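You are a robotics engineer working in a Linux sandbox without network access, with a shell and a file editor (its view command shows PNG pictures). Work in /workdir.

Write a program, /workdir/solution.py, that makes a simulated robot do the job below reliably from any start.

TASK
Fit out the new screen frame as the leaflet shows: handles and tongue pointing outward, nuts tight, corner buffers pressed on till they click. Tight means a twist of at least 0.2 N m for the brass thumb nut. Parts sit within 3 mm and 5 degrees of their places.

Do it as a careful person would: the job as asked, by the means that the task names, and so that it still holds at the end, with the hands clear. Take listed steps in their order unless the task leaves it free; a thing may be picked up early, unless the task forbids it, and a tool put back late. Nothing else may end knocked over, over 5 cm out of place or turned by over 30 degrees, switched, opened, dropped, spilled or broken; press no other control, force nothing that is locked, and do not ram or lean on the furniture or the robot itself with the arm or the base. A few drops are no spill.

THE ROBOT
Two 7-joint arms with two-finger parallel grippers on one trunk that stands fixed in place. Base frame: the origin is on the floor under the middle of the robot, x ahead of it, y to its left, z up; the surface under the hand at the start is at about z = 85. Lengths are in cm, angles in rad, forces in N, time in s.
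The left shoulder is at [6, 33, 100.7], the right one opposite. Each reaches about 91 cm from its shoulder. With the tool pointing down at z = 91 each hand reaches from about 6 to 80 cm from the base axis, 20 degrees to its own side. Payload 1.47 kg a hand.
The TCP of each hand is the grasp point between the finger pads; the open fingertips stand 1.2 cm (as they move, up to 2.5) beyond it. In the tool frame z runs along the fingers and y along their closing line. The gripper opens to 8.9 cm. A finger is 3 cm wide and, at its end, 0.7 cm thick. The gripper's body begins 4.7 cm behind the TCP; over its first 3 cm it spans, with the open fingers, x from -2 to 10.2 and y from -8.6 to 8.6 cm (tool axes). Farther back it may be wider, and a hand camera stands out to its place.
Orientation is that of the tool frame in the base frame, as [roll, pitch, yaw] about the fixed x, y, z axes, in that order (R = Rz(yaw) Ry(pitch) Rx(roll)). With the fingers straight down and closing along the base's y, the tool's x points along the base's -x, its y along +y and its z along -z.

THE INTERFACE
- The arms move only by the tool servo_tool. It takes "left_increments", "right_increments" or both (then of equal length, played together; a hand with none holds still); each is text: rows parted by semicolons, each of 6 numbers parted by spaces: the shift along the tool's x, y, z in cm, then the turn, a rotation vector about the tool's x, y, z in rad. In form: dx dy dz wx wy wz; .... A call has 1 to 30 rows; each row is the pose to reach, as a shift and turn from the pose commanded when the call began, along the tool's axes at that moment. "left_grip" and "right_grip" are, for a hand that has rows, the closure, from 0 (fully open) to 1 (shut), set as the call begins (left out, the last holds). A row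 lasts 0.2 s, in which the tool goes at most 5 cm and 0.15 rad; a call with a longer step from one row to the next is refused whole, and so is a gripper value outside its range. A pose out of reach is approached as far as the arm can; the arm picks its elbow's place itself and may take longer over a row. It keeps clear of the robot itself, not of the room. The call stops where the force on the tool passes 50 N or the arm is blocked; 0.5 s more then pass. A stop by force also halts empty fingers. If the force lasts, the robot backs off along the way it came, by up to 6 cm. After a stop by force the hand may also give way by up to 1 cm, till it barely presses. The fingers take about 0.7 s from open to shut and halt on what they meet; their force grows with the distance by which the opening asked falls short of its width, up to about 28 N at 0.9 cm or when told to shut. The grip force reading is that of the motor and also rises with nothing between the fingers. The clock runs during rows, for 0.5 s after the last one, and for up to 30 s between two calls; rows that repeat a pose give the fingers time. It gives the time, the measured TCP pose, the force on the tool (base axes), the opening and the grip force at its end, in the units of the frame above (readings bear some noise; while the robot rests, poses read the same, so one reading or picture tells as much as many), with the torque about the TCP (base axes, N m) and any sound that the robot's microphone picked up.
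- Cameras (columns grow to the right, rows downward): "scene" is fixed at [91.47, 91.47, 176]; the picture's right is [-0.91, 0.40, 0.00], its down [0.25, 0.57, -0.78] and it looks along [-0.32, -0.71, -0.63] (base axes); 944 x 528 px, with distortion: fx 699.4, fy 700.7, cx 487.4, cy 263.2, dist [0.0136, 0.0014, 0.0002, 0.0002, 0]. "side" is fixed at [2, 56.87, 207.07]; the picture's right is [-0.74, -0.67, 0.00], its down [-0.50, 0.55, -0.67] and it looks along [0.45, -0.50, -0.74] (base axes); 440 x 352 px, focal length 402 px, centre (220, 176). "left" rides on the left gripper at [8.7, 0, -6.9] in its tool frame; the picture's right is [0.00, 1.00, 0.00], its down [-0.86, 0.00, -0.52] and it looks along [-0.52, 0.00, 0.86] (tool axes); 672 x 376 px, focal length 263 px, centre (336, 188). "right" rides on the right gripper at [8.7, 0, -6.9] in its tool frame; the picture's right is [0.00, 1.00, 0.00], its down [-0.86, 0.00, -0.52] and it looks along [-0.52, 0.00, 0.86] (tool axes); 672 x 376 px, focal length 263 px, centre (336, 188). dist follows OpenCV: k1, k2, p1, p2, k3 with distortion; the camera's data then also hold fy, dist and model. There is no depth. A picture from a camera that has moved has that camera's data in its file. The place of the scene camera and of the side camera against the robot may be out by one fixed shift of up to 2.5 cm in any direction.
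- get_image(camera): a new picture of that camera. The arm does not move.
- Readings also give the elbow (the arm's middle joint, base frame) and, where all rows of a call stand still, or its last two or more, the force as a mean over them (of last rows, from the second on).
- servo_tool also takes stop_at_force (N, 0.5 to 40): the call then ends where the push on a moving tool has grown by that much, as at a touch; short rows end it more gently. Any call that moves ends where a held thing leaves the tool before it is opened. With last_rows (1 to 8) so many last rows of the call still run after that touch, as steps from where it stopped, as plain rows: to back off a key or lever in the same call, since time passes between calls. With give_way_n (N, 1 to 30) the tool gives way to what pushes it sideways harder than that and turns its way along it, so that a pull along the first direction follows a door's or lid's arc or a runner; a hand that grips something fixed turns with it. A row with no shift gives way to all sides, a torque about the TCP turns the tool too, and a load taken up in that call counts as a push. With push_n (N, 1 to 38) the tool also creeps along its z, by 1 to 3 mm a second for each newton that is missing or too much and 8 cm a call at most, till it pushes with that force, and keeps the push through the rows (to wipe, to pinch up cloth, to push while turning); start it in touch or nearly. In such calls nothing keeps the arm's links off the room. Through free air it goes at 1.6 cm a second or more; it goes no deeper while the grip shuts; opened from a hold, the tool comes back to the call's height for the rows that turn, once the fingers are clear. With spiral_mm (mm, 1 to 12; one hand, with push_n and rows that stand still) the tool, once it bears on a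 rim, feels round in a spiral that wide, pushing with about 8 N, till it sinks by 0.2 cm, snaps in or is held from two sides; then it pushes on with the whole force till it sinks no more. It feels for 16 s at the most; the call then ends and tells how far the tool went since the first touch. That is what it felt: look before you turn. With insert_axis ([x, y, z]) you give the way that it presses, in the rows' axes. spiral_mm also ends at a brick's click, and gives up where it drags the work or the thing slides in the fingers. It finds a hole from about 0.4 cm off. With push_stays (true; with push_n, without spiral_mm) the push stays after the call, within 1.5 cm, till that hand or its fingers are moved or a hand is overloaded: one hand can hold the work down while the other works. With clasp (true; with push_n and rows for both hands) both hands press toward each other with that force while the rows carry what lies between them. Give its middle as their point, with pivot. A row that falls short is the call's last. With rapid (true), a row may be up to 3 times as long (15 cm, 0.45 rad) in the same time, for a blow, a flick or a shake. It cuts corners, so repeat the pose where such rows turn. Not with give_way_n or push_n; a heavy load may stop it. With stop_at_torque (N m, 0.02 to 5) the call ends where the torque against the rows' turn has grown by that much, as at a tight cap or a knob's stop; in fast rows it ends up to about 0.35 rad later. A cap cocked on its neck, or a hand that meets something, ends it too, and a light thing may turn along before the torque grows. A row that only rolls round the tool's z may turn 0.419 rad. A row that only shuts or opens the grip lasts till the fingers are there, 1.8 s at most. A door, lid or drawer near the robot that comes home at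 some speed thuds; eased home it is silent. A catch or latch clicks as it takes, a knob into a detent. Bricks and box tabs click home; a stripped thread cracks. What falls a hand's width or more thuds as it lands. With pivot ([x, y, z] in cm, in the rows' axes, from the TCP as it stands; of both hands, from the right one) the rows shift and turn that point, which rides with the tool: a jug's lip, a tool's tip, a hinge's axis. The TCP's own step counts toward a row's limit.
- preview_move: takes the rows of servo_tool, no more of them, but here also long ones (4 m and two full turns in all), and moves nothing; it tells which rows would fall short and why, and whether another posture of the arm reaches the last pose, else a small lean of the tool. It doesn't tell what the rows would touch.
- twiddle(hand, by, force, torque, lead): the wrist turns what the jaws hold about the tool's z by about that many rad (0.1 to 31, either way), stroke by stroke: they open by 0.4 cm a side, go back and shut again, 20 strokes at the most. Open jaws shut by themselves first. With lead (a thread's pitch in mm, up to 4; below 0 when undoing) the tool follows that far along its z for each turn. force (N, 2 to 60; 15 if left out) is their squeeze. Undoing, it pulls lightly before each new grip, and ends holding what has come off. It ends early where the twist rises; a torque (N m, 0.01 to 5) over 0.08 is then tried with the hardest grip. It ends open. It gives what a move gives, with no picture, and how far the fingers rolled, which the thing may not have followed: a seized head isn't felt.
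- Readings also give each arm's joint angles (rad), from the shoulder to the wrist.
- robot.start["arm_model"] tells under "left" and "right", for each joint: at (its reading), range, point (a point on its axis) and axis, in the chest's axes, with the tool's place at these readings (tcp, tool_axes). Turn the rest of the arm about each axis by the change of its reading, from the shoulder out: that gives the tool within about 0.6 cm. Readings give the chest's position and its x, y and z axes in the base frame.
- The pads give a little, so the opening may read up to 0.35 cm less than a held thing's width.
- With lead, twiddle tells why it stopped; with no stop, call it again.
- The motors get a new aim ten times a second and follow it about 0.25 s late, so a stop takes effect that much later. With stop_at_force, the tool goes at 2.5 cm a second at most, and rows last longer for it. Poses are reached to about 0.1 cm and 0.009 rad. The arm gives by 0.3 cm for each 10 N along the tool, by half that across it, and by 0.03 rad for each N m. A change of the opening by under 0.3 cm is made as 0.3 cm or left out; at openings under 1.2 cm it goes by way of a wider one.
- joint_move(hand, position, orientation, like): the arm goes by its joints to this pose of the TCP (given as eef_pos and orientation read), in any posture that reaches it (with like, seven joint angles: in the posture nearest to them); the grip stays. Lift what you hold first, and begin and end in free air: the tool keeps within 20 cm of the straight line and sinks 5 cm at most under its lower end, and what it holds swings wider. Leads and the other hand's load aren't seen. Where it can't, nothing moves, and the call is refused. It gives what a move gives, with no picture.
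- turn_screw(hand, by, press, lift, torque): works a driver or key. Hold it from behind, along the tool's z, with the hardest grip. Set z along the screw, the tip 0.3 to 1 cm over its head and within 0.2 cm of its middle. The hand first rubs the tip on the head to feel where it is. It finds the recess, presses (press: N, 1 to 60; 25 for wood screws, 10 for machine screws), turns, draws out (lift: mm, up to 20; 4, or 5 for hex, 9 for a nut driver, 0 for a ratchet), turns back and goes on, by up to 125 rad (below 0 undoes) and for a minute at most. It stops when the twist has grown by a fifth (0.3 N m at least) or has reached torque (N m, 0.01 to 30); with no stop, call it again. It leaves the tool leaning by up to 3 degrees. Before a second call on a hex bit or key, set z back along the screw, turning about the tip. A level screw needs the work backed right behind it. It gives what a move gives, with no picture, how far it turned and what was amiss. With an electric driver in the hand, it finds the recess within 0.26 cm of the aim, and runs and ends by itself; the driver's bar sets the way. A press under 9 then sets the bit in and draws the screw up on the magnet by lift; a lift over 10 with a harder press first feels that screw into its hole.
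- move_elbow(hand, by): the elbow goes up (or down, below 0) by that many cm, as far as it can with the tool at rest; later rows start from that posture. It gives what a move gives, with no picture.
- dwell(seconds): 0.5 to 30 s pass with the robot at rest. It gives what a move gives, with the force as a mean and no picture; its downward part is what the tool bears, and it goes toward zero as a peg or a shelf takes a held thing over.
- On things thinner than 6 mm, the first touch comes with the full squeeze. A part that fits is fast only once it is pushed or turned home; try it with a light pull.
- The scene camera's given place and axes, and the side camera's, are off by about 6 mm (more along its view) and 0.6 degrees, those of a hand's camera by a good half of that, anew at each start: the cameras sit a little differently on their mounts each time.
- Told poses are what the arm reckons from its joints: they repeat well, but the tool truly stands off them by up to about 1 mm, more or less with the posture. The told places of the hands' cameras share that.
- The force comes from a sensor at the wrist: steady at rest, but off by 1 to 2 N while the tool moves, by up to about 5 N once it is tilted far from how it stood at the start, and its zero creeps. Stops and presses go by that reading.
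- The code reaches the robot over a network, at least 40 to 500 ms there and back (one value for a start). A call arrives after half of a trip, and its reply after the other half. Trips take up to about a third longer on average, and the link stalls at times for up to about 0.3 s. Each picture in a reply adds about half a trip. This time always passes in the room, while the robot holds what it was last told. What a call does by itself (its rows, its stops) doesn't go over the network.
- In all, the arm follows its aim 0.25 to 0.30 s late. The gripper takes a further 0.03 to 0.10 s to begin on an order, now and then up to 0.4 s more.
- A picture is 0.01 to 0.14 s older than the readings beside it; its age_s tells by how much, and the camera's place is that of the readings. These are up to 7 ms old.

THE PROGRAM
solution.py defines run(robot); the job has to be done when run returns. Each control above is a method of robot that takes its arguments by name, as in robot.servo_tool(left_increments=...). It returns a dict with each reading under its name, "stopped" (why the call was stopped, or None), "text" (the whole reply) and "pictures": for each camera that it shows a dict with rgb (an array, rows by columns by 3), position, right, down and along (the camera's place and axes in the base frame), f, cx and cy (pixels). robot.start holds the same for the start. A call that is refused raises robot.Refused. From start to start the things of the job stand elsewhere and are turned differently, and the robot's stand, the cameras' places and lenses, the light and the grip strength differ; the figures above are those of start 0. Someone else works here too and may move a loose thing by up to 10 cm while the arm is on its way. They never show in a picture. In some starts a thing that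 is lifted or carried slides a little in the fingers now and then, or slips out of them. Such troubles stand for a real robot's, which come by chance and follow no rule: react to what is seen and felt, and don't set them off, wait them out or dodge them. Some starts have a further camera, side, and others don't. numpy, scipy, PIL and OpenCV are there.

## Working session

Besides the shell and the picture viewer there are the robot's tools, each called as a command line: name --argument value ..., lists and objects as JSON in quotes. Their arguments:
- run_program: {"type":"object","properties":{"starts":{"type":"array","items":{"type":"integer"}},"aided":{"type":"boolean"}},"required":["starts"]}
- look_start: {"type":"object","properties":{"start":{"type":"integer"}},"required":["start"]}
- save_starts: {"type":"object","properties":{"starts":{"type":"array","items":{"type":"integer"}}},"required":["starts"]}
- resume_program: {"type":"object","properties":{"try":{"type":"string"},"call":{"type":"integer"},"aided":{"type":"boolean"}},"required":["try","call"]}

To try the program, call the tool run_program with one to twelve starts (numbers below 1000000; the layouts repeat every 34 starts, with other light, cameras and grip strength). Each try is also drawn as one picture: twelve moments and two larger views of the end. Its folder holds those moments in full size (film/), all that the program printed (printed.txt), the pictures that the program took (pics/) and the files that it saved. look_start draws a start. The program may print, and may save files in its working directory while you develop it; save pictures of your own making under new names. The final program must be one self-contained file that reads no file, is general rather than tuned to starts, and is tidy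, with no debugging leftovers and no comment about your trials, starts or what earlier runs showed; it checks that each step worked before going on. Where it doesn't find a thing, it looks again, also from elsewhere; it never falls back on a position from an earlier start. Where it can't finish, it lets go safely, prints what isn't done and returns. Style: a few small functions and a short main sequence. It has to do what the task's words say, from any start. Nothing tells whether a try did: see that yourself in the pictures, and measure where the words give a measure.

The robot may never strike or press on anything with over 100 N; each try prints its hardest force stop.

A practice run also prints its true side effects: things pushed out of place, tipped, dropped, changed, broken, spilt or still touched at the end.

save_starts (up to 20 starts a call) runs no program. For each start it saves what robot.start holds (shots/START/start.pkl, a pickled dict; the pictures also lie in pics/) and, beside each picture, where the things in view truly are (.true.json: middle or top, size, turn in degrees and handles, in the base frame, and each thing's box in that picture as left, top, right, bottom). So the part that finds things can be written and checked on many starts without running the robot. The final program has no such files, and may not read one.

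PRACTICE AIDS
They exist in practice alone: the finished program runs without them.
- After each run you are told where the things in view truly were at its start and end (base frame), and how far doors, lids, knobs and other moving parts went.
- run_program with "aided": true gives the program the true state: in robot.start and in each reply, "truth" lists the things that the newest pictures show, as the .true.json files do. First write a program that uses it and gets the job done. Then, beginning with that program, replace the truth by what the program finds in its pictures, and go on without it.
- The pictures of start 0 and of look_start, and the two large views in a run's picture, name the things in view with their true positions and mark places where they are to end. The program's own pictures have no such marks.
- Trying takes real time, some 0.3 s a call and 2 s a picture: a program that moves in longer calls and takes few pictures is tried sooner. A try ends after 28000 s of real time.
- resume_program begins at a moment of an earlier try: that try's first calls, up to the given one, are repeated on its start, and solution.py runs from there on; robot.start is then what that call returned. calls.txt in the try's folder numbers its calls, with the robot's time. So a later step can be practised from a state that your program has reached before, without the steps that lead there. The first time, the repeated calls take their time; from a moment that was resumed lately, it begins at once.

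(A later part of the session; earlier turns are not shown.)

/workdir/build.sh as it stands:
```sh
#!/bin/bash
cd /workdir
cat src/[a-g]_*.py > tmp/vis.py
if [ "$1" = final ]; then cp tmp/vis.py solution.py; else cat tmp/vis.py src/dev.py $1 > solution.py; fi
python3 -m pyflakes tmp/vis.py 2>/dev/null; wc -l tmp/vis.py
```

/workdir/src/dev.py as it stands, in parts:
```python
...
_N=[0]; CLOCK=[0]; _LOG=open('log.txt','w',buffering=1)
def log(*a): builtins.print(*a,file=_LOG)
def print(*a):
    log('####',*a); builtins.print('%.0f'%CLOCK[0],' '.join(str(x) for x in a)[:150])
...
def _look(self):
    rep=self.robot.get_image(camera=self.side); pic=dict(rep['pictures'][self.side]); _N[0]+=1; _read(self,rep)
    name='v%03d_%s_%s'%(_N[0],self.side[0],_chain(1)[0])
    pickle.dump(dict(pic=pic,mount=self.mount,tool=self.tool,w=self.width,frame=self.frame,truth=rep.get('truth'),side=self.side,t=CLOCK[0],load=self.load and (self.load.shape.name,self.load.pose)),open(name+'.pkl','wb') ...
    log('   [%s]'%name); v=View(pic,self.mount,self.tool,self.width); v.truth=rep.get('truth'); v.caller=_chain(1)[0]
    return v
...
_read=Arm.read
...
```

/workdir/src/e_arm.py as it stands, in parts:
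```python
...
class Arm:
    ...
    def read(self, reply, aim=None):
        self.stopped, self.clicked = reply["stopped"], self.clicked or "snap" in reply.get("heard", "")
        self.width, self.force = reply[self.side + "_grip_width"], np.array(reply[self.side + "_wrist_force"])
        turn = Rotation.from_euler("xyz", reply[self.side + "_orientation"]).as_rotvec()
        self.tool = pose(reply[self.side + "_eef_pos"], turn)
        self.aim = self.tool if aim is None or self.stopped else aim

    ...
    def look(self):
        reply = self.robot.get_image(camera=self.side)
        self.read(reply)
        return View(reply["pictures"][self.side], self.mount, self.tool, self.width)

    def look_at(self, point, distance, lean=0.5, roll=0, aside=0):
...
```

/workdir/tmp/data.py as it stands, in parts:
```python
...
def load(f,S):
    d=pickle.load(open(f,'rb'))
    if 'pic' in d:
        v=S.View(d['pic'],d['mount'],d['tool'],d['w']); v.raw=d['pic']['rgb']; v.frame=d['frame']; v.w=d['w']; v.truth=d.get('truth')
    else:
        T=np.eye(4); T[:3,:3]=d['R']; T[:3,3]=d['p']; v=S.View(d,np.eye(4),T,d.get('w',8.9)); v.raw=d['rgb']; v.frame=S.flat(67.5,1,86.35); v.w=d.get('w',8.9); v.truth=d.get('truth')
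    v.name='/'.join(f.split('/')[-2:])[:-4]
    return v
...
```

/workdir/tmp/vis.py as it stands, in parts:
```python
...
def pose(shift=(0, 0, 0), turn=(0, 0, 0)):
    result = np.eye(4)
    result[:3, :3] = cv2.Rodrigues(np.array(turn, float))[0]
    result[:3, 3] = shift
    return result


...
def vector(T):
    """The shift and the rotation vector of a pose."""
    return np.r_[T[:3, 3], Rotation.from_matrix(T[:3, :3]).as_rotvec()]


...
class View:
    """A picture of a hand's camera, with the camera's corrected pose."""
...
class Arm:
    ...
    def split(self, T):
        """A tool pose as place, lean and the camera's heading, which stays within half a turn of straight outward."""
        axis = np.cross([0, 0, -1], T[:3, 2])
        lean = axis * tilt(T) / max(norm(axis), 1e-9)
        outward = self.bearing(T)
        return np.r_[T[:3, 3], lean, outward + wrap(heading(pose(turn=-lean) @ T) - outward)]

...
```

```bash
cd /workdir && cat > tmp/chk_tool.py <<'EOF'
import sys,glob,pickle
sys.path.insert(0,'tmp')
from vis import *
np.set_printoptions(precision=3,suppress=True,linewidth=200)
for d in sorted(glob.glob('runs/017*'))[1:2]:
    rows={}
    for f in sorted(glob.glob(d+'/v*.pkl')):
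        p=pickle.load(open(f,'rb'))
        v=View(p['pic'],p['mount'],p['tool'],p['w'])
        rows.setdefault(p['side'],[]).append((f.split('/')[-1],inv(p['tool'])@v.told,p['w'],p['pic'].get('age_s')))
    for s,r in rows.items():
        if s=='right':
            for x in r[:26]: print(x[0],vector(x[1]),x[2],x[3])
for k in (0,1,2,3):
    st=pickle.load(open('shots/%d/start.pkl'%k,'rb'))
    for s in ('left','right'):
        tool=pose(st[s+'_eef_pos'],Rotation.from_euler('xyz',st[s+'_orientation']).as_rotvec())
        v=View(st['pictures'][s],np.eye(4),tool,8)
        print(k,s,vector(inv(tool)@v.told))
print({k:v for k,v in st['pictures']['left'].items() if k!='rgb'})
EOF
python3 tmp/chk_tool.py
```

```text
v006_r_look_at.pkl [ 8.659  0.053 -6.993 -0.425 -0.424  1.528] 0.0 0.097
v007_r_look_at.pkl [ 8.633  0.044 -6.983 -0.427 -0.429  1.529] 0.0 0.104
v008_r_look_at.pkl [ 8.69  -0.014 -6.999 -0.427 -0.424  1.528] 0.0 0.107
v009_r_look_at.pkl [ 8.741 -0.056 -6.933 -0.424 -0.425  1.527] 0.0 0.084
v011_r_look_at.pkl [ 8.693  0.    -7.051 -0.423 -0.422  1.53 ] 0.0 0.081
v020_r_grasp.pkl [ 8.677  0.014 -6.957 -0.425 -0.425  1.528] 8.88 0.093
v021_r_grasp.pkl [ 8.695  0.006 -6.99  -0.425 -0.423  1.528] 8.88 0.107
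v022_r_align.pkl [ 8.634 -0.093 -6.999 -0.426 -0.425  1.529] 8.01 0.093
v023_r_fit_part.pkl [ 8.734  0.014 -7.08  -0.426 -0.423  1.53 ] 8.88 0.091
v024_r_grasp.pkl [ 8.691  0.114 -6.925 -0.426 -0.425  1.532] 4.2 0.086
v025_r_grasp.pkl [ 8.694  0.046 -7.033 -0.425 -0.424  1.53 ] 4.2 0.088
v026_r_align.pkl [ 8.666  0.082 -7.03  -0.425 -0.425  1.53 ] 2.67 0.087
v027_r_fit_part.pkl [ 8.697  0.018 -7.07  -0.427 -0.425  1.529] 4.23 0.108
v028_r_grasp.pkl [ 8.71  -0.042 -6.96  -0.428 -0.424  1.528] 4.23 0.102
v029_r_grasp.pkl [ 8.686  0.022 -7.007 -0.425 -0.425  1.53 ] 4.23 0.088
v030_r_align.pkl [ 8.717 -0.038 -6.923 -0.427 -0.425  1.528] 2.67 0.107
v031_r_fit_part.pkl [ 8.691  0.048 -6.923 -0.428 -0.426  1.529] 4.05 0.096
v032_r_grasp.pkl [ 8.671  0.002 -6.984 -0.427 -0.427  1.53 ] 4.05 0.088
v033_r_grasp.pkl [ 8.664 -0.001 -7.003 -0.428 -0.425  1.53 ] 4.05 0.081
v042_r_grasp.pkl [ 8.709  0.    -7.001 -0.426 -0.426  1.528] 3.93 0.103
v043_r_grasp.pkl [ 8.696  0.033 -6.952 -0.426 -0.426  1.529] 3.93 0.103
v044_r_align.pkl [ 8.678  0.079 -7.025 -0.425 -0.424  1.53 ] 2.28 0.102
v045_r_look_at.pkl [ 8.767 -0.035 -6.897 -0.427 -0.425  1.528] 0.0 0.09
v046_r_grasp.pkl [ 8.731 -0.057 -6.973 -0.426 -0.424  1.527] 3.87 0.104
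v047_r_grasp.pkl [ 8.672  0.051 -6.972 -0.426 -0.424  1.529] 3.87 0.086
v048_r_align.pkl [ 8.696  0.04  -6.903 -0.429 -0.426  1.53 ] 2.28 0.092
0 left [ 8.652  0.028 -6.975 -0.425 -0.426  1.528]
0 right [ 8.64  -0.003 -6.98  -0.425 -0.428  1.529]
1 left [ 8.69   0.008 -7.    -0.427 -0.425  1.526]
1 right [ 8.63   0.008 -7.    -0.427 -0.425  1.527]
2 left [ 8.66   0.011 -6.96  -0.425 -0.426  1.531]
2 right [ 8.646 -0.03  -7.037 -0.426 -0.426  1.531]
3 left [ 8.69  -0.008 -6.98  -0.425 -0.425  1.527]
3 right [ 8.65  -0.018 -6.99  -0.425 -0.425  1.528]
{'position': array([ 27.07,  15.99, 127.33]), 'right': array([-0.001,  1.   , -0.001]), 'down': array([0.856, 0.002, 0.516]), 'along': array([ 0.516, -0.001, -0.856]), 'f': 262.7, 'cx': 336.0, 'cy': 188.0, 'age_s': 0.122}
```

```bash
cd /workdir && python3 - <<'EOF'
import re
p='src/e_arm.py'; s=open(p).read()
s=s.replace('''        reply = self.robot.get_image(camera=self.side)
        self.read(reply)
        return View(reply["pictures"][self.side], self.mount, self.tool, self.width)
''','''        """Come to rest and take a picture."""
        self.read(self.robot.dwell(seconds=0.5))
        return View(self.robot.get_image(camera=self.side)["pictures"][self.side], self.mount, self.tool, self.width)
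''')
open(p,'w').write(s)
p='src/dev.py'; s=open(p).read()
s=s.replace("    rep=self.robot.get_image(camera=self.side); pic=dict(rep['pictures'][self.side]); _N[0]+=1; _read(self,rep)\n",
"    r0=self.robot.dwell(seconds=0.5); _read(self,r0)\n    if r0.get('heard') or r0.get('stopped'): log('   dwell',r0.get('heard'),r0.get('stopped'))\n    rep=self.robot.get_image(camera=self.side); pic=dict(rep['pictures'][self.side]); _N[0]+=1\n")
open(p,'w').write(s)
EOF
./build.sh; grep -n "dwell" runs/0*/calls.txt | head -3
```

```text
763 tmp/vis.py
runs/007_start3/calls.txt:3:3 7.6 s dwell
runs/007_start3/calls.txt:4:4 8.8 s dwell
runs/008_start3/calls.txt:3:3 7.6 s dwell
```

run_program --starts '[14]' --aided true

```text
start 14: the program ran to its end; ended at 827 s after 403 calls; force stops 0; side effects: none; picture: runs/020_start14/film.png
truly, at the start (base frame, cm): screen handle middle [74.0, 32.5, 87.6], turned -90.0 degrees; screen handle middle [74.0, 22.2, 87.6], turned -90.0 degrees; register tongue middle [75.8, -25.0, 86.8], turned 180.0 degrees; brass thumb nut middle [67.0, -19.0, 87.0], turned -90.0 degrees; brass thumb nut middle [67.0, -25.0, 87.0], turned -90.0 degrees; brass thumb nut middle [67.0, -31.0, 87.0], turned -90.0 degrees; corner buffer middle [61.0, 34.5, 87.8], turned -90.0 degrees; corner buffer middle [61.0, -19.0, 87.8], turned -90.0 degrees; corner buffer middle [61.0, -25.0, 87.8], turned -90.0 degrees; corner buffer middle [61.0, -31.0, 87.8], turned -90.0 degrees; front panel of the first station middle [42.7, -68.2, 85.0], its own corners [[38.8, -52.5, 85.0], [38.4, -82.5, 85.0], [49.0, -84.9, 85.0], [50.2, -53.1, 85.0]], 100% lying open; first near wing screw middle [18.8, -69.6, 87.5], turned to 0.0 degrees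 (shut 0.0, open 180.0); first near register stop middle [19.2, -69.6, 84.3], slid to 0.0 (shut -4.0, open 4.0); middle panel of the first station middle [58.9, -69.7, 85.0], its own corners [[55.0, -54.2, 85.0], [54.7, -84.0, 85.0], [65.1, -86.0, 85.0], [66.4, -55.0, 85.0]], 100% lying open; screen parts board middle [65.0, 1.0, 86.0], turned -90.0 degrees; new screen frame middle [67.5, 1.0, 88.3], turned -90.0 degrees
truly, at the end (base frame, cm): screen handle middle [67.6, 14.3, 89.2], turned 89.0 degrees; screen handle middle [67.6, -12.3, 89.2], turned -90.0 degrees; register tongue middle [56.0, 1.0, 89.2], turned -180.0 degrees; brass thumb nut middle [67.5, 12.3, 90.6], turned 122.0 degrees; brass thumb nut middle [58.2, 1.0, 90.6], turned -84.0 degrees; brass thumb nut middle [67.5, -10.3, 90.6], turned -98.0 degrees; corner buffer middle [76.8, 12.3, 90.2], turned -105.0 degrees; corner buffer middle [76.8, -10.3, 90.2], turned -90.0 degrees; corner buffer middle [58.2, 12.3, 90.2], turned -60.0 degrees; corner buffer middle [58.2, -10.3, 90.2], turned -60.0 degrees; small squeegee middle [53.7, 57.0, 88.4], turned -90.0 degrees; front panel of the first station middle [42.7, -68.2, 85.0], its own corners [[38.8, -52.5, 85.0], [38.4, -82.5, 85.0], [49.0, -84.9, 85.0], [50.2, -53.1, 85.0]], 100% lying open; first near wing screw middle [18.8, -69.6, 87.5], turned to 0.0 degrees (shut 0.0, open 180.0); middle panel of the first station middle [58.9, -69.7, 85.0], its own corners [[55.0, -54.2, 85.0], [54.7, -84.0, 85.0], [65.1, -86.0, 85.0], [66.4, -55.0, 85.0]], 100% lying open; sample screen middle [72.5, 57.0, 86.3], turned -90.0 degrees; first near register stop middle [19.2, -69.6, 84.3], slid to 0.0 (shut -4.0, open 4.0)
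truly, parts that move: first near wing screw turns from 0 (shut) to 180 (open) degrees: 0 at the start, 0 to 0 on the way, 0 at the end; first near register stop slides from -40 (shut) to 40 (open) mm: 0 at the start, 0 to 0 on the way, 0 at the end
194 Trying again: stopped in row 5 (right hand): the held thing left the tool; the commanded pose is now the measured one
818 The frame is fitted out.
```

View /workdir/runs/020_start14/film.png

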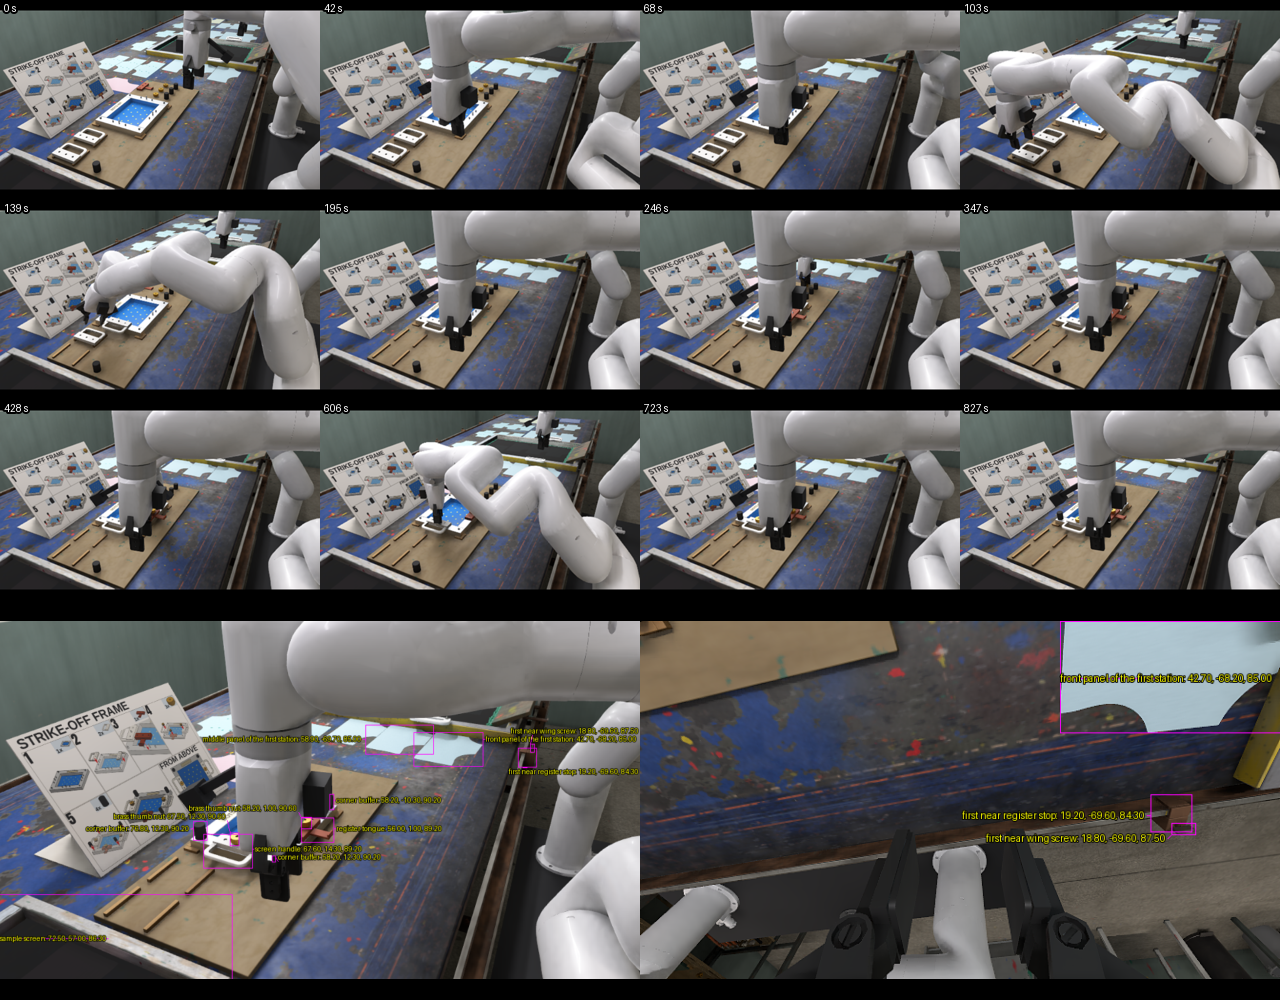

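```bash
cd /workdir && grep -v "^   \[v" runs/020_start14/log.txt | awk 'NR>28' | grep -v "roll<screw\|grip<screw" | cut -c1-215 | sed -n 1,110p
```

```text
      locate nut q 1.00 [ 66.99 -24.99  85.87] d [ 0.15  0.07 -0.35] [-0.    -0.004  0.   ] truth [67.0, -25.0, 87.0] yaw -90.0 tilt 0
      locate nut q 0.96 [ 66.99 -31.03  86.06] d [ 0.11  0.03 -0.16] [0.001 0.001 0.   ] truth [67.0, -31.0, 87.0] yaw -90.0 tilt 0
      locate nut q 0.98 [ 66.92 -18.93  86.04] d [ 0.11 -0.13 -0.18] [-0.001  0.     0.   ] truth [67.0, -19.0, 87.0] yaw -90.0 tilt 0
      locate buffer q 1.00 [ 60.88 -19.01  86.27] d [ 0.07 -0.17  0.05] [-0.003  0.001 -0.   ] truth [61.0, -19.0, 87.8] yaw -90.0 tilt 0
      locate buffer q 1.00 [ 60.97 -25.01  86.57] d [0.13 0.07 0.35] [ 0.     0.012 -0.   ] truth [61.0, -25.0, 87.8] yaw -90.0 tilt 0
      locate buffer q 1.00 [ 60.95 -31.05  86.2 ] d [ 0.07  0.04 -0.02] [ 0.002 -0.    -0.   ] truth [61.0, -31.0, 87.8] yaw -90.0 tilt 0
== plan handle left cost 5.2 lean 0 [74.  34.6 87. ] tw -0.0 -> [67.4 12.2 88.6] tw -2.8 cpu 0.1
  95.6 r park<use                 p [ 39.94 -39.97 110.95] e [-0.06  0.03 -0.05] r 0.008 f [-0.7  0.5  0.1] mz 0.02 w 0.00 q3 -0.0 q7 0.0  
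  97.4 r park<use                 p [ 40.03 -39.94 110.96] e [ 0.03  0.06 -0.04] r 0.006 f [-0.8  0.4  0.1] mz 0.00 w 0.00 q3 -0.0 q7 0.0  
 101.3 l grasp<install            p [73.92 34.63 95.36] e [-0.07  0.08  0.09] r 0.002 f [-0.1 -0.3 -0.4] mz 0.00 w 4.77 q3 0.1 q7 0.0  
      locate handle q 0.99 [74.02 34.56 86.98] d [ 0.01 -0.04 -0.03] [-0.008 -0.002  0.002] truth [74.0, 32.5, 87.6] yaw -90.0 tilt 0
 107.6 l grasp<install            p [74.12 34.45 89.58] e [ 0.08 -0.11 -0.09] r 0.005 f [-0.1 -0.1 -0.1] mz 0.01 w 4.77 q3 0.1 q7 0.0  
      locate handle q 0.86 [74.03 34.54 87.01] d [-0.01 -0.02 -0.  ] [-0.     0.001  0.002] truth [74.0, 32.5, 87.6] yaw -90.0 tilt 0
 110.9 l grip<grasp               p [74.13 34.47 89.6 ] e [ 0.01  0.   -0.01] r 0.002 f [-0.1 -0.2 -0.2] mz 0.01 w 3.18 q3 0.1 q7 0.0  
      locate handle q 0.82 [74.04 34.54 87.01] d [-0.   -0.02 -0.01] [-0.     0.001  0.002] truth [74.0, 32.5, 87.6] yaw -90.0 tilt 0
 114.5 l carry<fit_part           p [74.05 34.44 95.17] e [-0.08 -0.03 -0.04] r 0.000 f [ 0.  -0.1 -0.9] mz 0.00 w 3.18 q3 0.1 q7 0.0  
 119.7 l carry<fit_part           p [67.89 14.22 95.18] e [-0.01 -0.01 -0.03] r 0.004 f [-0.1 -0.2 -0.5] mz 0.01 w 3.18 q3 0.6 q7 -2.4  
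 121.0 l carry<fit_part           p [67.2  12.34 95.21] e [-0.11  0.03  0.  ] r 0.005 f [-0.3  0.1 -1.2] mz 0.00 w 3.18 q3 0.6 q7 -2.6  
      locate handle q 0.95 [67.39 12.32 92.64] d [0.06 0.06 0.02] [-0.009  0.007  0.001] truth [67.4, 14.3, 93.2] yaw 90.0 tilt 0
      frame 19 [67.558  1.017 86.412  0.002] d [ 0.038 -0.027 -0.001 -0.001]
 124.2 l lower<fit_part           p [67.43 12.26 94.66] e [ 0.02 -0.03 -0.06] r 0.008 f [-0.2  0.1 -0.8] mz 0.01 w 3.18 q3 0.6 q7 -2.6  
 128.2 l lower<fit_part           p [67.45 12.3  91.23] e [0.04 0.01 0.34] r 0.007 f [-1.4  0.6  3.2] mz 0.03 w 3.18 q3 0.6 q7 -2.6  
 129.9 l grip<release             p [67.44 12.31 91.23] e [0.03 0.02 0.34] r 0.007 f [ 0.   0.  -0.1] mz 0.01 w 4.81 q3 0.6 q7 -2.6  
 131.7 l release<fit_part         p [67.4  12.31 96.11] e [-0.01  0.02 -0.  ] r 0.005 f [ 0.  -0.2 -0.2] mz 0.01 w 4.81 q3 0.7 q7 -2.6  
      frame 16 [67.571  1.011 86.386  0.001] d [ 0.013 -0.007 -0.026 -0.   ]
      locate handle q 0.95 [67.61 12.32 88.58] d [ 0.05  0.01 -0.01] [-0.006  0.008 -0.005] truth [67.6, 14.3, 89.2] yaw 90.0 tilt 0
== plan handle left cost 3.2 lean 35 [74.1 24.2 86.8] tw 0.1 -> [ 67.6 -10.3  88.6] tw 0.6 cpu 0.1
 138.7 l grasp<install            p [71.32 21.24 95.7 ] e [-0.02 -0.03 -0.08] r 0.003 f [ 0.1 -0.5 -0.7] mz 0.04 w 4.81 q3 0.2 q7 -0.4  
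 141.0 l grasp<install            p [72.67 24.24 95.68] e [ 0.02 -0.01  0.02] r 0.004 f [ 0.3 -0.1 -0.8] mz 0.02 w 4.81 q3 0.0 q7 0.4  
      locate handle q 0.96 [74.02 24.24 87.01] d [-0.09 -0.01  0.2 ] [-0.007  0.025 -0.   ] truth [74.0, 22.2, 87.6] yaw -90.0 tilt 0
 146.5 l grasp<install            p [72.59 24.19 90.  ] e [-0.01 -0.02 -0.08] r 0.003 f [ 0.5 -0.2 -0.5] mz 0.04 w 4.81 q3 -0.0 q7 0.4  
      locate handle q 0.96 [74.02 24.22 87.01] d [ 0.  0. -0.] [-0.     0.001 -0.001] truth [74.0, 22.2, 87.6] yaw -90.0 tilt 0
 149.9 l grip<grasp               p [72.55 24.21 90.1 ] e [-0.05  0.02  0.05] r 0.001 f [ 0.5 -0.2 -0.6] mz 0.01 w 3.18 q3 -0.0 q7 0.4  
      locate handle q 0.95 [73.93 24.27 87.01] d [-0.08  0.05 -0.  ] [-0.     0.001 -0.004] truth [73.9, 22.2, 87.6] yaw -90.0 tilt 0
 153.6 l carry<fit_part           p [72.56 24.24 95.64] e [ 0.01  0.03 -0.06] r 0.002 f [ 0.4 -0.2 -1.3] mz 0.03 w 3.18 q3 0.0 q7 0.4  
 156.6 l carry<fit_part           p [ 66.24 -10.26  95.77] e [0.04 0.08 0.07] r 0.002 f [ 0.2 -0.5 -0.9] mz 0.04 w 3.18 q3 -0.1 q7 1.0  
      locate handle q 0.97 [ 67.56 -10.24  92.65] d [-0.02  0.    0.04] [ 0.004  0.022 -0.001] truth [67.6, -12.3, 93.2] yaw -90.0 tilt 0
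      frame 16 [67.477  1.031 86.463  0.002] d [-0.081  0.014  0.051 -0.   ]
 159.7 l lower<fit_part           p [ 66.19 -10.26  95.15] e [ 0.05  0.   -0.05] r 0.008 f [ 0.4 -0.6 -1.3] mz 0.06 w 3.18 q3 -0.1 q7 1.0  
 163.7 l lower<fit_part           p [ 66.17 -10.3   91.73] e [ 0.03 -0.04  0.31] r 0.006 f [-1.3  1.2  2.6] mz 0.04 w 3.18 q3 -0.1 q7 1.1  
 165.4 l grip<release             p [ 66.16 -10.3   91.71] e [ 0.02 -0.04  0.29] r 0.007 f [ 0.4 -0.3 -0.5] mz 0.04 w 4.81 q3 -0.1 q7 1.1  
 167.1 l release<fit_part         p [ 66.2  -10.23  96.1 ] e [ 0.06  0.03 -0.06] r 0.006 f [ 0.3 -0.1 -0.7] mz 0.02 w 4.81 q3 -0.1 q7 1.0  
      frame 16 [67.482  1.026 86.43   0.002] d [ 0.005 -0.005 -0.033  0.   ]
      locate handle q 0.93 [ 67.56 -10.25  88.62] d [ 0.06  0.02 -0.01] [0.007 0.025 0.007] truth [67.6, -12.3, 89.2] yaw -90.0 tilt 0
== plan tongue right cost 3.2 lean 20 [ 78.  -24.9  86.1] tw -0.1 -> [58.2  1.  88.7] tw -0.6 cpu 0.1
 173.6 l park<use                 p [ 40.06  40.08 111.05] e [0.06 0.08 0.05] r 0.005 f [ 0.2 -0.1 -0.3] mz 0.00 w 4.81 q3 -0.4 q7 0.2  
 175.3 l park<use                 p [ 40.02  39.96 110.99] e [ 0.02 -0.04 -0.01] r 0.004 f [-0.1 -0.1 -0.2] mz 0.01 w 4.81 q3 -0.0 q7 -0.0  
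 179.5 r grasp<install            p [ 77.41 -25.04  94.81] e [-0.06 -0.05  0.04] r 0.004 f [ 0.4  0.3 -0.2] mz -0.01 w 8.88 q3 0.1 q7 0.1  
      locate tongue q 1.00 [ 77.93 -25.04  86.2 ] d [-0.12 -0.14  0.13] [ 0.029 -0.032 -0.02 ] truth [75.8, -25.0, 86.8] yaw 180.0 tilt 0
 185.1 r grasp<install            p [ 77.45 -25.11  88.4 ] e [ 0.04 -0.06  0.02] r 0.003 f [ 0.4  0.2 -0.5] mz 0.02 w 8.88 q3 0.1 q7 0.2  
      locate tongue q 0.97 [ 77.94 -25.04  86.22] d [-0.01  0.   -0.  ] [-0.  0.  0.] truth [75.8, -25.0, 86.8] yaw 180.0 tilt 0
 189.8 r grip<grasp               p [ 77.46 -25.07  88.44] e [0.   0.03 0.  ] r 0.001 f [ 0.3  0.2 -0.4] mz 0.04 w 7.99 q3 0.1 q7 0.2  
      locate tongue q 0.97 [ 77.93 -25.04  86.22] d [-0.01  0.01 -0.  ] [-0.    -0.     0.001] truth [75.8, -25.0, 86.8] yaw -180.0 tilt 0
 193.8 r carry<fit_part           p [ 77.47 -24.92  94.25] e [ 0.01  0.15 -0.59] r 0.006 f [ 0.   0.2 -0.5] mz -0.01 w 0.00 q3 0.1 q7 0.2 stopped in row 5 (right hand): the held thing left the tool; the commanded po
#### Trying again: stopped in row 5 (right hand): the held thing left the tool; the commanded pose is now the measured one
 195.1 r grip<release             p [ 77.48 -24.93  94.26] e [ 0.01 -0.01  0.01] r 0.000 f [ 0.1 -0.1 -0.4] mz 0.01 w 1.00 q3 0.1 q7 0.2  
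 196.3 r release<recover          p [ 77.5  -24.95  96.13] e [ 0.03 -0.03  0.01] r 0.000 f [-0.2  0.3 -0.9] mz -0.02 w 1.00 q3 0.1 q7 0.2  
 198.5 r look_at<search           p [ 59.6  -25.47 104.88] e [-0.02 -0.02  0.03] r 0.008 f [-0.1  0.2 -0.3] mz -0.01 w 0.00 q3 0.1 q7 -0.0  
      locate tongue q 1.00 [ 78.11 -24.87  86.06] d [ 0.26  0.13 -0.16] [-0.031  0.015  0.031] truth [75.9, -25.0, 86.8] yaw -179.0 tilt 0
== plan tongue right cost 3.2 lean 20 [ 78.1 -24.9  86.1] tw -0.1 -> [58.2  0.9 88.6] tw -0.6 cpu 0.1
 203.1 r grasp<install            p [ 77.51 -24.93  94.74] e [-0.04  0.03 -0.03] r 0.007 f [-0.3 -0.1 -0.3] mz 0.03 w 8.88 q3 0.1 q7 0.1  
      locate tongue q 1.00 [ 78.01 -25.01  86.19] d [-0.1  -0.14  0.13] [ 0.014 -0.029 -0.018] truth [75.9, -25.0, 86.8] yaw -179.0 tilt 0
 208.8 r grasp<install            p [ 77.54 -24.98  88.41] e [0.04 0.05 0.03] r 0.006 f [-0.1  0.2 -0.6] mz 0.01 w 8.88 q3 0.1 q7 0.2  
      locate tongue q 1.00 [ 78.02 -25.04  86.22] d [-0.01 -0.02  0.  ] [-0.    -0.     0.001] truth [75.9, -25.0, 86.8] yaw -179.0 tilt 0
 212.6 r grip<grasp               p [ 77.55 -25.01  88.42] e [ 0.02 -0.03  0.03] r 0.006 f [-0.4  0.2 -0.5] mz -0.01 w 7.99 q3 0.1 q7 0.2  
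      locate tongue q 0.97 [ 78.01 -24.98  86.22] d [-0.02  0.04  0.  ] [ 0.    -0.     0.006] truth [75.9, -25.0, 86.8] yaw -179.0 tilt 0
 216.4 r carry<fit_part           p [ 77.59 -25.    94.78] e [ 0.04  0.01 -0.04] r 0.004 f [-0.2  0.2 -3.5] mz 0.02 w 7.99 q3 0.1 q7 0.1  
 219.4 r carry<fit_part           p [57.76  0.94 94.74] e [ 0.06  0.06 -0.08] r 0.003 f [-0.6  0.1 -3.3] mz 0.02 w 7.99 q3 0.1 q7 0.8  
      locate tongue q 0.97 [58.3   0.95 92.49] d [0.02 0.   0.01] [-0.005 -0.009 -0.002] truth [56.1, 1.0, 93.1] yaw 180.0 tilt 0
      frame 15 [67.494  0.999 86.394  0.006] d [ 0.034  0.052 -0.024  0.   ]
 222.4 r lower<fit_part           p [57.68  1.   94.2 ] e [-0.01  0.06  0.02] r 0.006 f [ 0.  -0.1 -3.2] mz 0.01 w 7.99 q3 0.1 q7 0.9  
 225.9 r lower<fit_part           p [57.75  0.96 91.66] e [0.06 0.02 1.18] r 0.006 f [ 0.   0.5 -3.2] mz -0.02 w 7.99 q3 0.1 q7 0.9 stopped in row 13 (right hand): the force on the tool changed by as much as was ask
 228.9 r push<lower               p [57.76  0.97 90.81] e  r 0.000 f [-0.9 -1.2  5.9] mz 0.04 w 7.99 q3 0.1 q7 0.9  
 231.4 r push<lower               p [57.65  0.93 90.85] e  r 0.000 f [ 0.3  0.5 -1.6] mz 0.00 w 7.99 q3 0.1 q7 0.9  
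 232.6 r grip<release             p [57.65  0.94 90.87] e [0.   0.01 0.02] r 0.000 f [-0.6  0.2 -0.8] mz 0.00 w 8.88 q3 0.1 q7 0.9  
 234.3 r release<fit_part         p [57.68  0.92 96.08] e [ 0.03 -0.01 -0.01] r 0.000 f [ 0.4  0.5 -0.5] mz -0.02 w 8.88 q3 0.1 q7 0.9  
      frame 15 [67.511  1.    86.399  0.005] d [ 0.017  0.001  0.005 -0.001]
      locate tongue q 0.95 [58.13  0.95 88.58] d [-0.08 -0.   -0.02] [ 0.011 -0.026  0.006] truth [56.0, 1.0, 89.2] yaw -180.0 tilt 0
== plan nut right cost 2.9 lean 0 [ 67.  -31.   86.1] tw -0.0 -> [ 67.6 -10.3  89.8] tw -0.1 cpu 0.2
 240.1 r grasp<install            p [ 66.86 -30.97  95.54] e [-0.13  0.06  0.06] r 0.008 f [-0.6 -0.4 -0.9] mz 0.01 w 4.22 q3 -0.0 q7 0.0  
      locate nut q 1.00 [ 66.9  -31.    86.03] d [-0.09  0.03 -0.03] [ 0.002 -0.002  0.   ] truth [67.0, -31.0, 87.0] yaw -90.0 tilt 0
 246.4 r grasp<install            p [ 67.04 -31.17  89.08] e [ 0.06 -0.16  0.  ] r 0.008 f [-0.2  0.  -0.7] mz 0.01 w 4.22 q3 -0.0 q7 0.0  
      locate nut q 0.95 [ 66.97 -31.01  86.19] d [-0.02 -0.01 -0.  ] [-0.002 -0.004  0.   ] truth [67.0, -31.0, 87.0] yaw -90.0 tilt 0
 250.1 r grip<grasp               p [ 67.04 -31.17  89.09] e [0.01 0.   0.03] r 0.000 f [-0.5 -0.3  0.2] mz 0.01 w 2.66 q3 -0.0 q7 0.0  
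      locate nut q 0.79 [ 66.97 -31.14  86.19] d [-0.02 -0.14 -0.  ] [ 0.001 -0.001  0.   ] truth [67.0, -31.1, 87.0] yaw -90.0 tilt 0
 253.9 r carry<fit_part           p [ 66.96 -31.17  95.52] e [-0.08 -0.    0.03] r 0.000 f [ 0.   0.1 -1.3] mz 0.01 w 2.66 q3 -0.0 q7 0.0  
 256.0 r carry<fit_part           p [ 67.61 -10.44  95.62] e [-0.03 -0.14  0.13] r 0.004 f [-0.2 -1.  -1.3] mz 0.02 w 2.66 q3 0.1 q7 0.1  
      locate nut q 0.89 [ 67.46 -10.31  92.73] d [ 0.   -0.    0.05] [ 0.002 -0.005 -0.   ] truth [67.5, -10.3, 93.5] yaw -75.0 tilt 1
      frame 20 [67.45   1.016 86.499  0.005] d [-0.044  0.017  0.105 -0.   ]
 259.1 r lower<fit_part           p [ 67.64 -10.27  95.1 ] e [0.04 0.02 0.02] r 0.000 f [-0.6  0.  -1.2] mz 0.01 w 2.66 q3 0.1 q7 0.1  
 261.8 r lower<fit_part           p [ 67.6  -10.3   93.27] e [ 0.   -0.01  0.82] r 0.000 f [-0.3 -0.3 -0.8] mz 0.01 w 2.66 q3 0.1 q7 0.1 stopped in row 9 (right hand): the force on the tool changed by as much as was
 265.3 r screw_nut<fit_part       p [ 67.46 -10.45  93.24] e [-0.03 -0.06 -0.3 ] r 0.002 f [ 0.3 -0.6 -6.2] mz -0.01 w 2.66 q3 -0.3 q7 2.2  
 266.4 r screw_nut<fit_part       p [ 67.47 -10.44  93.23] e [-0.02 -0.05 -0.01] r 0.005 f [-1.  -0.8 -3.9] mz 0.03 w 2.66 q3 -0.3 q7 2.2  
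 362.0 r screw_nut<fit_part       p [ 67.55 -10.26  92.73] e  r 0.000 f [-0.3  0.2 -1. ] mz 0.01 w 3.92 q3 0.2 q7 -0.6 the twist at the wrist rose to the torque asked for {'fingers rolled': 0.96, 'strokes': 2}
 363.1 r grip<release             p [ 67.55 -10.26  92.73] e [0. 0. 0.] r 0.000 f [-0.4  0.3 -0.9] mz 0.00 w 4.25 q3 0.2 q7 -0.6  
 364.6 r release<fit_part         p [ 67.46 -10.24  96.22] e [-0.09  0.02  0.02] r 0.000 f [-0.9  0.  -1. ] mz 0.03 w 4.25 q3 0.2 q7 -0.6  
      frame 9 [67.469  1.081 86.477  0.006] d [ 0.02   0.065 -0.022  0.001]
      locate nut q 1.00 [ 67.52 -10.31  89.76] d [-0.02 -0.09 -0.12] [ 0.007 -0.005  0.   ] truth [67.6, -10.3, 90.6] yaw -98.0 tilt 0
== plan nut right cost 1.1 lean 0 [ 67.  -25.   85.9] tw -0.1 -> [58.1  1.  89.9] tw -0.0 cpu 0.2
 369.2 r grasp<install            p [ 67.09 -24.95  95.58] e [ 0.11  0.04 -0.  ] r 0.005 f [-0.5  0.  -0.6] mz 0.00 w 4.25 q3 0.0 q7 0.1  
      locate nut q 1.00 [ 66.91 -24.98  86.06] d [-0.08  0.01  0.19] [ 0.001 -0.    -0.   ] truth [67.0, -25.0, 87.0] yaw -90.0 tilt 0
 375.7 r grasp<install            p [ 67.06 -25.    89.37] e [ 0.03 -0.01  0.19] r 0.003 f [-0.6  0.5 -1.4] mz 0.00 w 4.25 q3 0.0 q7 0.1  
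      locate nut q 0.89 [ 67.1  -25.04  86.3 ] d [ 0.06 -0.05 -0.  ] [ 0.002 -0.011 -0.   ] truth [67.0, -25.0, 87.0] yaw -90.0 tilt 0
 378.9 r grip<grasp               p [ 67.05 -25.    89.34] e [ 0.   -0.01 -0.01] r 0.002 f [-0.4  0.4 -1.3] mz 0.00 w 2.66 q3 0.0 q7 0.1  
      locate nut q 0.91 [ 67.09 -25.02  86.3 ] d [ 0.05 -0.04 -0.  ] [ 0.003 -0.012  0.   ] truth [67.0, -25.0, 87.0] yaw -90.0 tilt 0
 382.8 r carry<fit_part           p [ 67.01 -25.04  95.71] e [-0.04 -0.04 -0.03] r 0.002 f [-0.7 -0.2 -2. ] mz 0.01 w 2.66 q3 0.0 q7 0.1  
 385.3 r carry<fit_part           p [58.1   0.91 95.65] e [-0.04 -0.09 -0.09] r 0.003 f [-0.1 -0.1 -1.8] mz 0.02 w 2.66 q3 0.2 q7 0.1  
      locate nut q 0.93 [58.1   0.98 92.66] d [-0.   -0.   -0.02] [ 0.004 -0.011  0.   ] truth [58.0, 1.0, 93.4] yaw -60.0 tilt 1
      frame 11 [67.576  1.071 86.35   0.006] d [ 0.127  0.054 -0.149  0.001]
 388.3 r lower<fit_part           p [58.36  1.04 95.28] e [ 0.1  -0.    0.05] r 0.002 f [-1.1  0.4 -1.2] mz 0.02 w 2.66 q3 0.2 q7 0.1  
```

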